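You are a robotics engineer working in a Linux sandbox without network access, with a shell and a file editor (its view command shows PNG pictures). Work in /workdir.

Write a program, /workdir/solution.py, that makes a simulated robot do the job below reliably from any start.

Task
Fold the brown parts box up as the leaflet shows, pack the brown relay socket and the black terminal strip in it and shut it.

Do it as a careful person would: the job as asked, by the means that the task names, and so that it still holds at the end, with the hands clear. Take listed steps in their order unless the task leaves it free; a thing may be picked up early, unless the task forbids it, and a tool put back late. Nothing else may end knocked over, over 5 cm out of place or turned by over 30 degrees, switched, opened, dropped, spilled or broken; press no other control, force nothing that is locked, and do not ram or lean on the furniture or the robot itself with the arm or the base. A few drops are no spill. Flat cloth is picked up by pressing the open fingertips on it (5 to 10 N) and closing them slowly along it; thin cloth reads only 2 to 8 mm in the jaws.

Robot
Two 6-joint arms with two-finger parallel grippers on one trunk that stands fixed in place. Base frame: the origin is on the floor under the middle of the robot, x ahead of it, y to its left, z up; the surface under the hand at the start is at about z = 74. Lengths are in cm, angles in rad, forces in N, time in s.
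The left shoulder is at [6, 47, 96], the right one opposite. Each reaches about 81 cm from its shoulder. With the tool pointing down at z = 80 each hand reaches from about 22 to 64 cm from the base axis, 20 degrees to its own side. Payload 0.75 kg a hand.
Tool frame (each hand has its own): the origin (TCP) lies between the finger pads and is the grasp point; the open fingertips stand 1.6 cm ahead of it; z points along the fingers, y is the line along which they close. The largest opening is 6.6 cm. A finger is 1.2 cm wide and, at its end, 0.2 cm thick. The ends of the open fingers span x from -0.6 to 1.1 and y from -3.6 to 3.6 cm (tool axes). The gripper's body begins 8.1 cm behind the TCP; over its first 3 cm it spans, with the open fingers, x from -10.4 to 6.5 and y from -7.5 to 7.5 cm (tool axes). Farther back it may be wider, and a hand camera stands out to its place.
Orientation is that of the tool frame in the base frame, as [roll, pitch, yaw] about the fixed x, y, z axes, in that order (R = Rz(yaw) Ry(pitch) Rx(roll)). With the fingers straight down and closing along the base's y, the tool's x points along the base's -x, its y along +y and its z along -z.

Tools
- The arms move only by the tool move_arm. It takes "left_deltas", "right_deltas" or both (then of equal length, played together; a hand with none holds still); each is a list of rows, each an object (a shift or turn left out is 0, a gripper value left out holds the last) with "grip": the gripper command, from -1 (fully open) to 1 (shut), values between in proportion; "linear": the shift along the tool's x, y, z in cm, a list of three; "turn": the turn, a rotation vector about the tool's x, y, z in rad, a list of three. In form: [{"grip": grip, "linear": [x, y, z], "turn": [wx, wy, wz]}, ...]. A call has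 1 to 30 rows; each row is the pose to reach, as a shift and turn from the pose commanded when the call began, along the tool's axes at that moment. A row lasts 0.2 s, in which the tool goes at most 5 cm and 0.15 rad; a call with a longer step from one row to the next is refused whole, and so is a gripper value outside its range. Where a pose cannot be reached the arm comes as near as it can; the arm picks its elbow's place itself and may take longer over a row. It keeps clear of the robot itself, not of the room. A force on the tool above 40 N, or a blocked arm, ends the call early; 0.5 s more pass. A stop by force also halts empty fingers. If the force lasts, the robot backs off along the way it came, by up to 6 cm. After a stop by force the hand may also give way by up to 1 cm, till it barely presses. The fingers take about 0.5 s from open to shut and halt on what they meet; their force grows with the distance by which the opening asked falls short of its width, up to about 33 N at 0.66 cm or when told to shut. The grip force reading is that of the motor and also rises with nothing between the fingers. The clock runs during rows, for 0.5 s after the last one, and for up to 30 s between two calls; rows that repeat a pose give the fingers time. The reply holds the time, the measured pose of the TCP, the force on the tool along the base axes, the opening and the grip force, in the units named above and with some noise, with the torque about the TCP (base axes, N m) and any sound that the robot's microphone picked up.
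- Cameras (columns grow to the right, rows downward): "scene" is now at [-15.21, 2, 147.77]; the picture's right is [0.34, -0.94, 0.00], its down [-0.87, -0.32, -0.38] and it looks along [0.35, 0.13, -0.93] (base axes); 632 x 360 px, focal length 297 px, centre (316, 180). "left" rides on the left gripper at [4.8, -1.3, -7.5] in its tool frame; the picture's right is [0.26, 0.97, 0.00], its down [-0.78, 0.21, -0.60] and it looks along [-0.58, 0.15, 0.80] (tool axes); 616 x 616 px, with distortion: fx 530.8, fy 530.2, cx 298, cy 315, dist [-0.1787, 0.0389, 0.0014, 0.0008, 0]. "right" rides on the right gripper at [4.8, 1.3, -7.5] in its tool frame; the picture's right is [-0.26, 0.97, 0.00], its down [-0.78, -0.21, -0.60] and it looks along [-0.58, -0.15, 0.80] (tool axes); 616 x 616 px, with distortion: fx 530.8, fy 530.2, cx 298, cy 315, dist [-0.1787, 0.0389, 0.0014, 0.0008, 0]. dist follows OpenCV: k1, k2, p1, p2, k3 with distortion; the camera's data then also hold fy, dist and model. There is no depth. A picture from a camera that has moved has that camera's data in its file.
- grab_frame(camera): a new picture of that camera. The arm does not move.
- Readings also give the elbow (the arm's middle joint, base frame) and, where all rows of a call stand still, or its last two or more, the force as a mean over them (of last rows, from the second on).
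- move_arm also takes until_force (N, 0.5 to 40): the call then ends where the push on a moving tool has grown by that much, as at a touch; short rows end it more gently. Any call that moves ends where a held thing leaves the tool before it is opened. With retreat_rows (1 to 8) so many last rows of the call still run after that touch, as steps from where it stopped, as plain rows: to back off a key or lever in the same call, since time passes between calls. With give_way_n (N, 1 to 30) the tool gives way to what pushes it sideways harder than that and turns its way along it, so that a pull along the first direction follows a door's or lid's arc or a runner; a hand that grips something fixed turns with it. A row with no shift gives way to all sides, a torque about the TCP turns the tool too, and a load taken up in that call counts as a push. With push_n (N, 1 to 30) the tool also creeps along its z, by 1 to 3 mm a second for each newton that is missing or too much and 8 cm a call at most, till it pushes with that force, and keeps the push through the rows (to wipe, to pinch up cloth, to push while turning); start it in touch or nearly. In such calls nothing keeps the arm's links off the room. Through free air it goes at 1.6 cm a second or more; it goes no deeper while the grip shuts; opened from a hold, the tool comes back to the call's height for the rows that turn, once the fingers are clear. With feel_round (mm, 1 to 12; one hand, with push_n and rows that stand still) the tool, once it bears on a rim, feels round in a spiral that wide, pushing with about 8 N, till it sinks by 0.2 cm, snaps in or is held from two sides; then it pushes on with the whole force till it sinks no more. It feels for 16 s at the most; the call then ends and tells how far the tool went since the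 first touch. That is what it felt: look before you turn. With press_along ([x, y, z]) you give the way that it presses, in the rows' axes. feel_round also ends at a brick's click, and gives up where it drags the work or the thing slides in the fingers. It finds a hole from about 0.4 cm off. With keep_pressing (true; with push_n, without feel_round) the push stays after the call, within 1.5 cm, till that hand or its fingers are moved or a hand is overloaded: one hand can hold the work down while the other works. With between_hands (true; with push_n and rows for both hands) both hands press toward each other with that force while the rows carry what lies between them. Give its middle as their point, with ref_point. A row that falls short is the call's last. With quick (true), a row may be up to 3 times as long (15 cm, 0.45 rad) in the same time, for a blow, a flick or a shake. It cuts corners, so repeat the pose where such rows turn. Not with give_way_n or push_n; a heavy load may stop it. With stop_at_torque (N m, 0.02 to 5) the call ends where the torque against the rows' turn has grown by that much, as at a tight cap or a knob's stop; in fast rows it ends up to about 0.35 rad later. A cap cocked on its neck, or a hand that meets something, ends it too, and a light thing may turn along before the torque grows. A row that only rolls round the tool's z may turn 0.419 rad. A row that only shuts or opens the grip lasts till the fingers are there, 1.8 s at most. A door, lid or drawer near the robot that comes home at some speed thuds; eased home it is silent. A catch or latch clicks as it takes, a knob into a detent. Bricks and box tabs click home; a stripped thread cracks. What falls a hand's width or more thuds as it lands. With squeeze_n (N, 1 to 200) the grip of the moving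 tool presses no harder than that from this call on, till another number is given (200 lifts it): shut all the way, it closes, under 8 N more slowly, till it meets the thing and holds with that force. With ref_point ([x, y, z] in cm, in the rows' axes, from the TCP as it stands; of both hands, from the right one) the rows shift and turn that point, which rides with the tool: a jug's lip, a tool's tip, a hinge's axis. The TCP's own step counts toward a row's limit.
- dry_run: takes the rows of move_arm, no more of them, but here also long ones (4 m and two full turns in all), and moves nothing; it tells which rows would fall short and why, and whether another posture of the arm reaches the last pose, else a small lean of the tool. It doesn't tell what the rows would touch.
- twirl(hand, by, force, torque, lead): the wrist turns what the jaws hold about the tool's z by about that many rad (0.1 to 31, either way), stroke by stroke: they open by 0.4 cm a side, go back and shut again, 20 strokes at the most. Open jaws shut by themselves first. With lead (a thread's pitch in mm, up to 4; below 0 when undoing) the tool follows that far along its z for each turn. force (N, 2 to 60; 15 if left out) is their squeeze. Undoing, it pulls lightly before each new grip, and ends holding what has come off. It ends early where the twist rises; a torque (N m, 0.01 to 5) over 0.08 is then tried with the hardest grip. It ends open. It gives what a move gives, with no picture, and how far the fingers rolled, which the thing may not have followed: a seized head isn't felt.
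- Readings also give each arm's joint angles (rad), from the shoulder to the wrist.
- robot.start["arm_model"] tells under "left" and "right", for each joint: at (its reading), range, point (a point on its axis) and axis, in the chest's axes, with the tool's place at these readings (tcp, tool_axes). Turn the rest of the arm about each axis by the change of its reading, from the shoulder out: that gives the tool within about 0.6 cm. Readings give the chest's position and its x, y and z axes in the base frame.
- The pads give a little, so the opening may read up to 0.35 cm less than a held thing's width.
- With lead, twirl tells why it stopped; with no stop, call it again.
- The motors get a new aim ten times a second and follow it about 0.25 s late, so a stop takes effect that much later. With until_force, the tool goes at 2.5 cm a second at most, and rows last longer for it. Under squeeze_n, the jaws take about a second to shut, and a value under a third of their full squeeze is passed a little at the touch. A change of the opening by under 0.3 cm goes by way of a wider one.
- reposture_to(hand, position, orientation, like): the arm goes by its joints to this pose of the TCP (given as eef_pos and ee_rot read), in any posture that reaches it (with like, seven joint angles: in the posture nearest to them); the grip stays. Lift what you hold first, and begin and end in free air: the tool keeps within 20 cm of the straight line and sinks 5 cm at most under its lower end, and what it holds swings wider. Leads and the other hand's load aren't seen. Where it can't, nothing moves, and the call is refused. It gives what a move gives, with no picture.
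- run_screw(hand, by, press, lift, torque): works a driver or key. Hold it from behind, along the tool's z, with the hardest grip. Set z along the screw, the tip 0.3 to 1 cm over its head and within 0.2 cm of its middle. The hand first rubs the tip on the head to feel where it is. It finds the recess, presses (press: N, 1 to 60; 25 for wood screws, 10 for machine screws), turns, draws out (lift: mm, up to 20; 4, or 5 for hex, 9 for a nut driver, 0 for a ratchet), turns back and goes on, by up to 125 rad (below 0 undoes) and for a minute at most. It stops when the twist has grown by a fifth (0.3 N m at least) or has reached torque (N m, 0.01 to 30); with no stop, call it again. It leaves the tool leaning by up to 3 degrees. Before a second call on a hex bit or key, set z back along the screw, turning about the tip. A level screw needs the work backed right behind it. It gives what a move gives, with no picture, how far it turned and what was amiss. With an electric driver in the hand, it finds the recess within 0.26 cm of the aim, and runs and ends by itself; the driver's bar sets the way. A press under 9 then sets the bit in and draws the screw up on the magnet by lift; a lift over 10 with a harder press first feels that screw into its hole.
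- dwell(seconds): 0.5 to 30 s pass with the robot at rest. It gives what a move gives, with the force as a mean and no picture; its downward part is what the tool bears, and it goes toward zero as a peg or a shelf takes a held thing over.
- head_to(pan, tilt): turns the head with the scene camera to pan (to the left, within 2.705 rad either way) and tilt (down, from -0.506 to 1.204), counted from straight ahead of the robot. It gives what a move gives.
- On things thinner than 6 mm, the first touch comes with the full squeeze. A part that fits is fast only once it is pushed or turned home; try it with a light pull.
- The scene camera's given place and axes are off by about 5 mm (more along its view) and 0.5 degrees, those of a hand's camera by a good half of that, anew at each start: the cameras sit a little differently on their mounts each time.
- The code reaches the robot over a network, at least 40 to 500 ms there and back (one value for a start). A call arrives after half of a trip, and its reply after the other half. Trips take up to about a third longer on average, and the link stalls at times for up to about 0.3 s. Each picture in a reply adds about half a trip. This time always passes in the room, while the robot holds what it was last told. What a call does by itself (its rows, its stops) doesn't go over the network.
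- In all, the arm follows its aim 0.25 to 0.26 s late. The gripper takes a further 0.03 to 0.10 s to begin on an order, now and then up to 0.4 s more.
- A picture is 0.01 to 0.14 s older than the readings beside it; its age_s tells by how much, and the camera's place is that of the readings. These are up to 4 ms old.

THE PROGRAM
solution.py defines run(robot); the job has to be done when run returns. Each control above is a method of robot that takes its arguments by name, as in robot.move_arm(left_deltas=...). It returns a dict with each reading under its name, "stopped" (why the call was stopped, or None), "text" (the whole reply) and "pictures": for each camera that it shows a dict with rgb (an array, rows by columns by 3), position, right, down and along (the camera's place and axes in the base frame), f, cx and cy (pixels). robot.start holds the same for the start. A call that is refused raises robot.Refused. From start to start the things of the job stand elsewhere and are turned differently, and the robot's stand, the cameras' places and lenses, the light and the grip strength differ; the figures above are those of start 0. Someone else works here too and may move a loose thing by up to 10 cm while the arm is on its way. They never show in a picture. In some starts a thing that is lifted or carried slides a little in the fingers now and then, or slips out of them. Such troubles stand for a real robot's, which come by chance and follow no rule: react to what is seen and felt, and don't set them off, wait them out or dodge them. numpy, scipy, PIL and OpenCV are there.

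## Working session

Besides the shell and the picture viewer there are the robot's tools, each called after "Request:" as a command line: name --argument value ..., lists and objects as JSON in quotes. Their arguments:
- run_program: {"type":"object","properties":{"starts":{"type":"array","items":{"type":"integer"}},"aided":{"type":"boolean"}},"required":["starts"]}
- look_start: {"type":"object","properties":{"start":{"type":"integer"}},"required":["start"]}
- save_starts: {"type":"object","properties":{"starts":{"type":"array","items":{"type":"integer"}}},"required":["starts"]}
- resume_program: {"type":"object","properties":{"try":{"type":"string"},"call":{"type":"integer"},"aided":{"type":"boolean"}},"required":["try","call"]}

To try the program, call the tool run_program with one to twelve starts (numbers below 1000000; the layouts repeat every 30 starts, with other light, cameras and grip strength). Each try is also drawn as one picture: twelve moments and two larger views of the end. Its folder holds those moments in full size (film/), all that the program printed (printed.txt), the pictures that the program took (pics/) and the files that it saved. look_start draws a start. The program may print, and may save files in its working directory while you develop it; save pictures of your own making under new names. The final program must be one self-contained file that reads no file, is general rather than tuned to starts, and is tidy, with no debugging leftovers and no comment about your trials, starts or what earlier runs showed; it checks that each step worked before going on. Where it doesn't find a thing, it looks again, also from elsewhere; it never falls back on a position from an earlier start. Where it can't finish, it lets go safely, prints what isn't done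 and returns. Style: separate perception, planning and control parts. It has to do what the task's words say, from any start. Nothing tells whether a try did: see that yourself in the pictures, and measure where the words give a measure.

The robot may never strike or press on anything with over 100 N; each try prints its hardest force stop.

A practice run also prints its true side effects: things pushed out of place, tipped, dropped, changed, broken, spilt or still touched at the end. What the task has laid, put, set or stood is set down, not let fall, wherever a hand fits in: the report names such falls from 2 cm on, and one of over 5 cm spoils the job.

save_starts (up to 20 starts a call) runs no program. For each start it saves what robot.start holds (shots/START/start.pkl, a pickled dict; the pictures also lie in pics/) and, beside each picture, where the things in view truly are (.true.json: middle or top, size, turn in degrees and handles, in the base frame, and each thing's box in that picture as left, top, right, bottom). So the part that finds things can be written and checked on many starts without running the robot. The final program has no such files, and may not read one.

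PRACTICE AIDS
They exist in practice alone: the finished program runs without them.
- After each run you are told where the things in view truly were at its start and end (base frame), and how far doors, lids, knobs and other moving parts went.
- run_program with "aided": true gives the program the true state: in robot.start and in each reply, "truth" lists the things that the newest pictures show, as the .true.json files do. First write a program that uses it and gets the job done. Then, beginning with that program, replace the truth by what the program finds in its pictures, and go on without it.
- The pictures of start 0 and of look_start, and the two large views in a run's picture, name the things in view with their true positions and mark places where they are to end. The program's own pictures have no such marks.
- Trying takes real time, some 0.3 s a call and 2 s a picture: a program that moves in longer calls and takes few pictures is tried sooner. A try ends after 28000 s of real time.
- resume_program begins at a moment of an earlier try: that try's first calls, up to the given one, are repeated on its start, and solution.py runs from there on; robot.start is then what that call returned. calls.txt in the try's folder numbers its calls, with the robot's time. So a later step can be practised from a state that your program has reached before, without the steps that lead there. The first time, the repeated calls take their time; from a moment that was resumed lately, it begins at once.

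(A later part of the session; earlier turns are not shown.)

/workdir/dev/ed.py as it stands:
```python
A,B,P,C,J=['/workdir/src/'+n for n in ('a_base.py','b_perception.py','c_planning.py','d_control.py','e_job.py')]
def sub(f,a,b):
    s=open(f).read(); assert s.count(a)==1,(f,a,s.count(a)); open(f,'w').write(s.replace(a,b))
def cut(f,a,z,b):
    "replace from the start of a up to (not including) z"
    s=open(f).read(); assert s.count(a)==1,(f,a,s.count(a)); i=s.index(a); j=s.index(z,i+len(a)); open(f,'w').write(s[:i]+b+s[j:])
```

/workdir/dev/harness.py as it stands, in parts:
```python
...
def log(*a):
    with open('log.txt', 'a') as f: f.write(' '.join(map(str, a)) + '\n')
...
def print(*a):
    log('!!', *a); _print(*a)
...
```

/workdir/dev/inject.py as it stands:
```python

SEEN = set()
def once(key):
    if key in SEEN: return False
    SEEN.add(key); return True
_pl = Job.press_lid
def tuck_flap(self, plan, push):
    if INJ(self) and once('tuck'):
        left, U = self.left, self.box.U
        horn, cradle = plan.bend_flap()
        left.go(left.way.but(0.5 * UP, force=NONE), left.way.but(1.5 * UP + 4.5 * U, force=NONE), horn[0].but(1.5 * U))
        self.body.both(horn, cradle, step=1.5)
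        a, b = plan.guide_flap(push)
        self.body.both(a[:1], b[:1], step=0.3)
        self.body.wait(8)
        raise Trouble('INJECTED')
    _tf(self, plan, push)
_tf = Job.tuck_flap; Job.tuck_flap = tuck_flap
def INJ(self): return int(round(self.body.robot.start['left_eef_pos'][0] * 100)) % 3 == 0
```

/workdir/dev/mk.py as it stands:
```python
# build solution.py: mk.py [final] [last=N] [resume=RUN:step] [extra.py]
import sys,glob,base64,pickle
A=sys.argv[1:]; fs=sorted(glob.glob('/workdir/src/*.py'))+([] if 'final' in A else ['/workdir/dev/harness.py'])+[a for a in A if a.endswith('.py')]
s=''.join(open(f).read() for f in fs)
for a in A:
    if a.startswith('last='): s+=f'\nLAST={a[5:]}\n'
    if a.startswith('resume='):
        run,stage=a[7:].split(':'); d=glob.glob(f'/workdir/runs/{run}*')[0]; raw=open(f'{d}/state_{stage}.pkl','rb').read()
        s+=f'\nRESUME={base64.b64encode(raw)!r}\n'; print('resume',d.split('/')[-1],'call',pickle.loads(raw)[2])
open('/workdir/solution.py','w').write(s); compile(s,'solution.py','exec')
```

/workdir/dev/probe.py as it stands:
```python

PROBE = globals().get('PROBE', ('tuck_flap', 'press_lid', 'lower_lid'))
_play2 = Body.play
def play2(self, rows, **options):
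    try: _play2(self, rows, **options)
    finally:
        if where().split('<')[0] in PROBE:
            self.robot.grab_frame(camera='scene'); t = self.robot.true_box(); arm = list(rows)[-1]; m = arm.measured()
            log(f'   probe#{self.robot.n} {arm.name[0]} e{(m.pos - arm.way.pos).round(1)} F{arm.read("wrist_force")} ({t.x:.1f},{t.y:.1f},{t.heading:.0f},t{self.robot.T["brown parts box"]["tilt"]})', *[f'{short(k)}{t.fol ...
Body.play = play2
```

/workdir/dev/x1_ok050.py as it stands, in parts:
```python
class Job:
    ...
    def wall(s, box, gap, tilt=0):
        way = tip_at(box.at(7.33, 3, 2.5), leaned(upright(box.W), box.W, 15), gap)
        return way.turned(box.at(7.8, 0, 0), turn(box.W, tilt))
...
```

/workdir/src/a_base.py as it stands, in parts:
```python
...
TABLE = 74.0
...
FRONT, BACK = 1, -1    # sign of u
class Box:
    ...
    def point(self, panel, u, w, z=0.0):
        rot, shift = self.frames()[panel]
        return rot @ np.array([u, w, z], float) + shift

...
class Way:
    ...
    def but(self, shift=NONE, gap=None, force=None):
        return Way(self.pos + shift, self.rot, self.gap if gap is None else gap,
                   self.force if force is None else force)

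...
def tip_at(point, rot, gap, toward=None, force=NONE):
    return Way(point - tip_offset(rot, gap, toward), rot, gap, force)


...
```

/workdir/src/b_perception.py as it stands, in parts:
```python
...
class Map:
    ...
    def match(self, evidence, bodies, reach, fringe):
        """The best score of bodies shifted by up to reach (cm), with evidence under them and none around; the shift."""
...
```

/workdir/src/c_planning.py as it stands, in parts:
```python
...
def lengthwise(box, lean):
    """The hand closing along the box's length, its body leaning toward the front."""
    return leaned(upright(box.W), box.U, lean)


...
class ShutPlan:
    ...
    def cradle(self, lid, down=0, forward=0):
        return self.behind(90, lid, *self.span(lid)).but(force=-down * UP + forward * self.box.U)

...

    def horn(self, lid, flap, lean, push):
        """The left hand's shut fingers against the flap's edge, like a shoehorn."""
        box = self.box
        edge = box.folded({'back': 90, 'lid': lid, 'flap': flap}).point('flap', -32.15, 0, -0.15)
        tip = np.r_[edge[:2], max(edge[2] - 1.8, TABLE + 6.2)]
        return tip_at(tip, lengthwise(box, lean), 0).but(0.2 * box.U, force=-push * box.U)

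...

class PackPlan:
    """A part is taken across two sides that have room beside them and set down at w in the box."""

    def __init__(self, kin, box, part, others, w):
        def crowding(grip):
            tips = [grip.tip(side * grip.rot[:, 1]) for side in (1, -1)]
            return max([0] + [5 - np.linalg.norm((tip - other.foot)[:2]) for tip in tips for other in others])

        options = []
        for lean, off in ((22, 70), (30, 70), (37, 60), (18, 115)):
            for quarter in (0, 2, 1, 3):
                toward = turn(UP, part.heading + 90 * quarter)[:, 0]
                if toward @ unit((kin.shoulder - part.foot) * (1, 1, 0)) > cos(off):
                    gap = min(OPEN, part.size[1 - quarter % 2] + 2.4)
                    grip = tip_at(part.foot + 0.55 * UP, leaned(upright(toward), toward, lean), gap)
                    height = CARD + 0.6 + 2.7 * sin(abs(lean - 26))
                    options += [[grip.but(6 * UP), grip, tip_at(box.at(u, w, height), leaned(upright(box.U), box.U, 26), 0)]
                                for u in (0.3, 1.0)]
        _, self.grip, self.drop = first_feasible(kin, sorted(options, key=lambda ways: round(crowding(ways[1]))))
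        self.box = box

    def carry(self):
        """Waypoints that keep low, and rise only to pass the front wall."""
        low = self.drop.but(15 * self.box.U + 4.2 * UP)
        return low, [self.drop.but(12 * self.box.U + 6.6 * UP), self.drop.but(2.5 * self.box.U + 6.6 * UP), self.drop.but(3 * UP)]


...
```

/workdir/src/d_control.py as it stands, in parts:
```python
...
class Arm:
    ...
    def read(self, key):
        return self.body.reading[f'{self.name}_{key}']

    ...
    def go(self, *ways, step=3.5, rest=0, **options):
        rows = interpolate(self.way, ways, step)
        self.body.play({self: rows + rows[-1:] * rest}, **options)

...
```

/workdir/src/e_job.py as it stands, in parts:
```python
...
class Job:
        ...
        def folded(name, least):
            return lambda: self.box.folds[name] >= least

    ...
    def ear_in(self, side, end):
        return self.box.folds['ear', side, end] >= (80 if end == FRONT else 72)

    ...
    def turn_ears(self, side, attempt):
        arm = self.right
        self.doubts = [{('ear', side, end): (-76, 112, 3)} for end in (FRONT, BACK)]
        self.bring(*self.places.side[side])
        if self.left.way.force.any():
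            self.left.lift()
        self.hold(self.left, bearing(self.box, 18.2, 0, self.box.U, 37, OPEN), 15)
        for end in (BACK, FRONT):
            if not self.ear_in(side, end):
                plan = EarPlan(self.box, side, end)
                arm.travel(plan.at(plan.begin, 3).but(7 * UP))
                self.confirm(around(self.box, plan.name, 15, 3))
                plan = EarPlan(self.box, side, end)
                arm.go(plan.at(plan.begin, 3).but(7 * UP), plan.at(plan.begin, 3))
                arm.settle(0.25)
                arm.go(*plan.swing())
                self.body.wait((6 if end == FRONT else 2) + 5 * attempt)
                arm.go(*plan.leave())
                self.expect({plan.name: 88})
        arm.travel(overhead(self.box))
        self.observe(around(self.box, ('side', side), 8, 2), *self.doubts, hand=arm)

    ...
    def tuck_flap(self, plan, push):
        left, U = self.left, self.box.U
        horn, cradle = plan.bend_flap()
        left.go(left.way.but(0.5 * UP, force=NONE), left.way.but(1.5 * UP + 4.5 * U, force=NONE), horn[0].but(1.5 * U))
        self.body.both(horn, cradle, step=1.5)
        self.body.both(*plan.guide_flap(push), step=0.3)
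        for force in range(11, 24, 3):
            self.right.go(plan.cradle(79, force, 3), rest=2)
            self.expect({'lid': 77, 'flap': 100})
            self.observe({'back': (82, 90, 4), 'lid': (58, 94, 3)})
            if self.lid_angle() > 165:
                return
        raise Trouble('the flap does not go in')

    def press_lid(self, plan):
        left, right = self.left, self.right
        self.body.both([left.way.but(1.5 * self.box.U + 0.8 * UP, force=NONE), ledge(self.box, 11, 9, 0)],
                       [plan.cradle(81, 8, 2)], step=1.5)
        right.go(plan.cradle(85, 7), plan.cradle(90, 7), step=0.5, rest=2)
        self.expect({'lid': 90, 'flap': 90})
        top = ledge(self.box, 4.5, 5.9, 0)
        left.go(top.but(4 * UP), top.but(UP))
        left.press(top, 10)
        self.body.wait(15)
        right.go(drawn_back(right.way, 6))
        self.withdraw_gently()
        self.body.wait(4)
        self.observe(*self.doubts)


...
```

View /workdir/tmp/s.png

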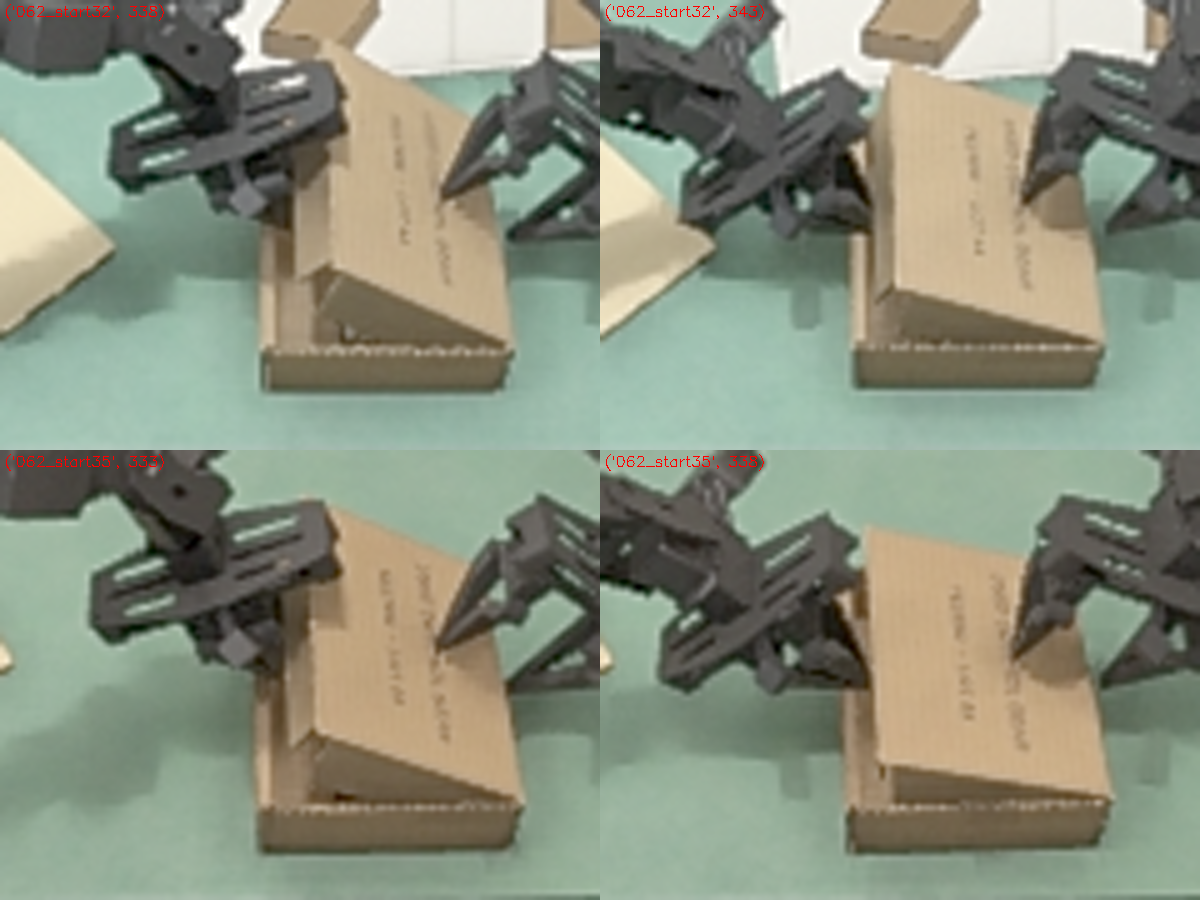

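```bash
cd /workdir
python3 - <<'E'
import glob,re,numpy as np
D={}
for d in sorted(glob.glob('runs/05[5-9]_*')+glob.glob('runs/06*_*')):
    for l in open(d+'/log.txt'):
        if re.match(r'#\d+ t\d+ turn_ears\+r',l):
            for k,t,e in re.findall(r'(e[NF][fb])(-?\d+)([+-]\d+)',l):
                if int(t)>50: D.setdefault(k,[]).append((int(t),int(e)))
for k,v in D.items():
    v=np.array(v); print(k,len(v),'true',np.percentile(v[:,0],[0,5,50,95,100]),'err',np.percentile(v[:,1],[0,5,50,95,100]))
E
grep -h "turning the ears" runs/05[5-9]*/log.txt runs/06*/log.txt | grep '!!' | cut -c1-100 | sort | uniq -c
```

```text
eNf 67 true [85. 86. 87. 88. 88.] err [-2. -2. -1.  0.  0.]
eNb 67 true [82. 83. 85. 87. 88.] err [-1.  0.  1.  2.  3.]
eFf 67 true [86. 88. 90. 92. 93.] err [0. 1. 2. 3. 4.]
eFb 67 true [83. 84. 86. 88. 89.] err [-2. -1.  1.  3.  3.]
```

```bash
cd /workdir && python3 - <<'E'
exec(open('/workdir/dev/ed.py').read())
sub(J,"(6 if end == FRONT else 2) + 5 * attempt","(6 if end == FRONT else 12) + 5 * attempt")
sub(J,"(80 if end == FRONT else 72)","(80 if end == FRONT else 84)")
cut(P,"    def horn(self, lid, flap, lean, push):","class PackPlan",'''    def horn(self, lid, flap, push):
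        """The left hand's shut fingers against the flap's edge, their backs upright like a shoehorn."""
        box = self.box
        edge = box.folded({'back': 90, 'lid': lid, 'flap': flap}).point('flap', -32.15, 0, -0.15)
        tip = np.r_[edge[:2], max(edge[2] - 1.8, TABLE + 6.2)]
        return tip_at(tip, lengthwise(box, 25), 0).but(0.2 * box.U, force=-push * box.U)

    def bend_flap(self):
        """Both hands' waypoints: the lid is held while the flap is pushed in over the front wall."""
        return ([self.horn(61, a, np.interp(a, (62, 87), (0, 3))) for a in np.linspace(62, 103, 8)],
                [self.cradle(61, force, min(3, force)) for force in np.linspace(2, 4.5, 8)])

    def guide_flap(self, push):
        """Both hands' waypoints: the flap slides down the shoehorn."""
        return ([self.horn(65, 105, push), self.horn(70, 104, push), self.horn(70, 102, push)],
                [self.cradle(66, 6, 3), self.cradle(72, 7, 3), self.cradle(77, 7, 3)])


''')
sub(J,"""range(11, 24, 3):
            self.right.go(plan.cradle(79, force, 3), rest=2)""","""range(10, 23, 3):
            self.right.go(plan.cradle(78, force, 1), rest=2)""")
sub(J,"[plan.cradle(81, 8, 2)], step=1.5)","[plan.cradle(80, 7)], step=1.5)")
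E
sed -i 's/% 3 == 0/% 4 == 0/' dev/inject.py
python3 dev/mk.py && TOL=0.7 python3 dev/dry.py 6 | grep -v "fold_wing.* r~fl" | cut -c1-220 | tail -3; python3 dev/mk.py dev/inject.py dev/probe.py
```

```text
!! 195 lower_lid<shut [right.go(*plan.lower_lid(), step=0.5)] r~fl:arm=-0.3 r~li:motor=-0.1 r~fl:motor=-0.1 r~li:rail=-0.1
!! DONE
dry end t 628.2 calls 206
```

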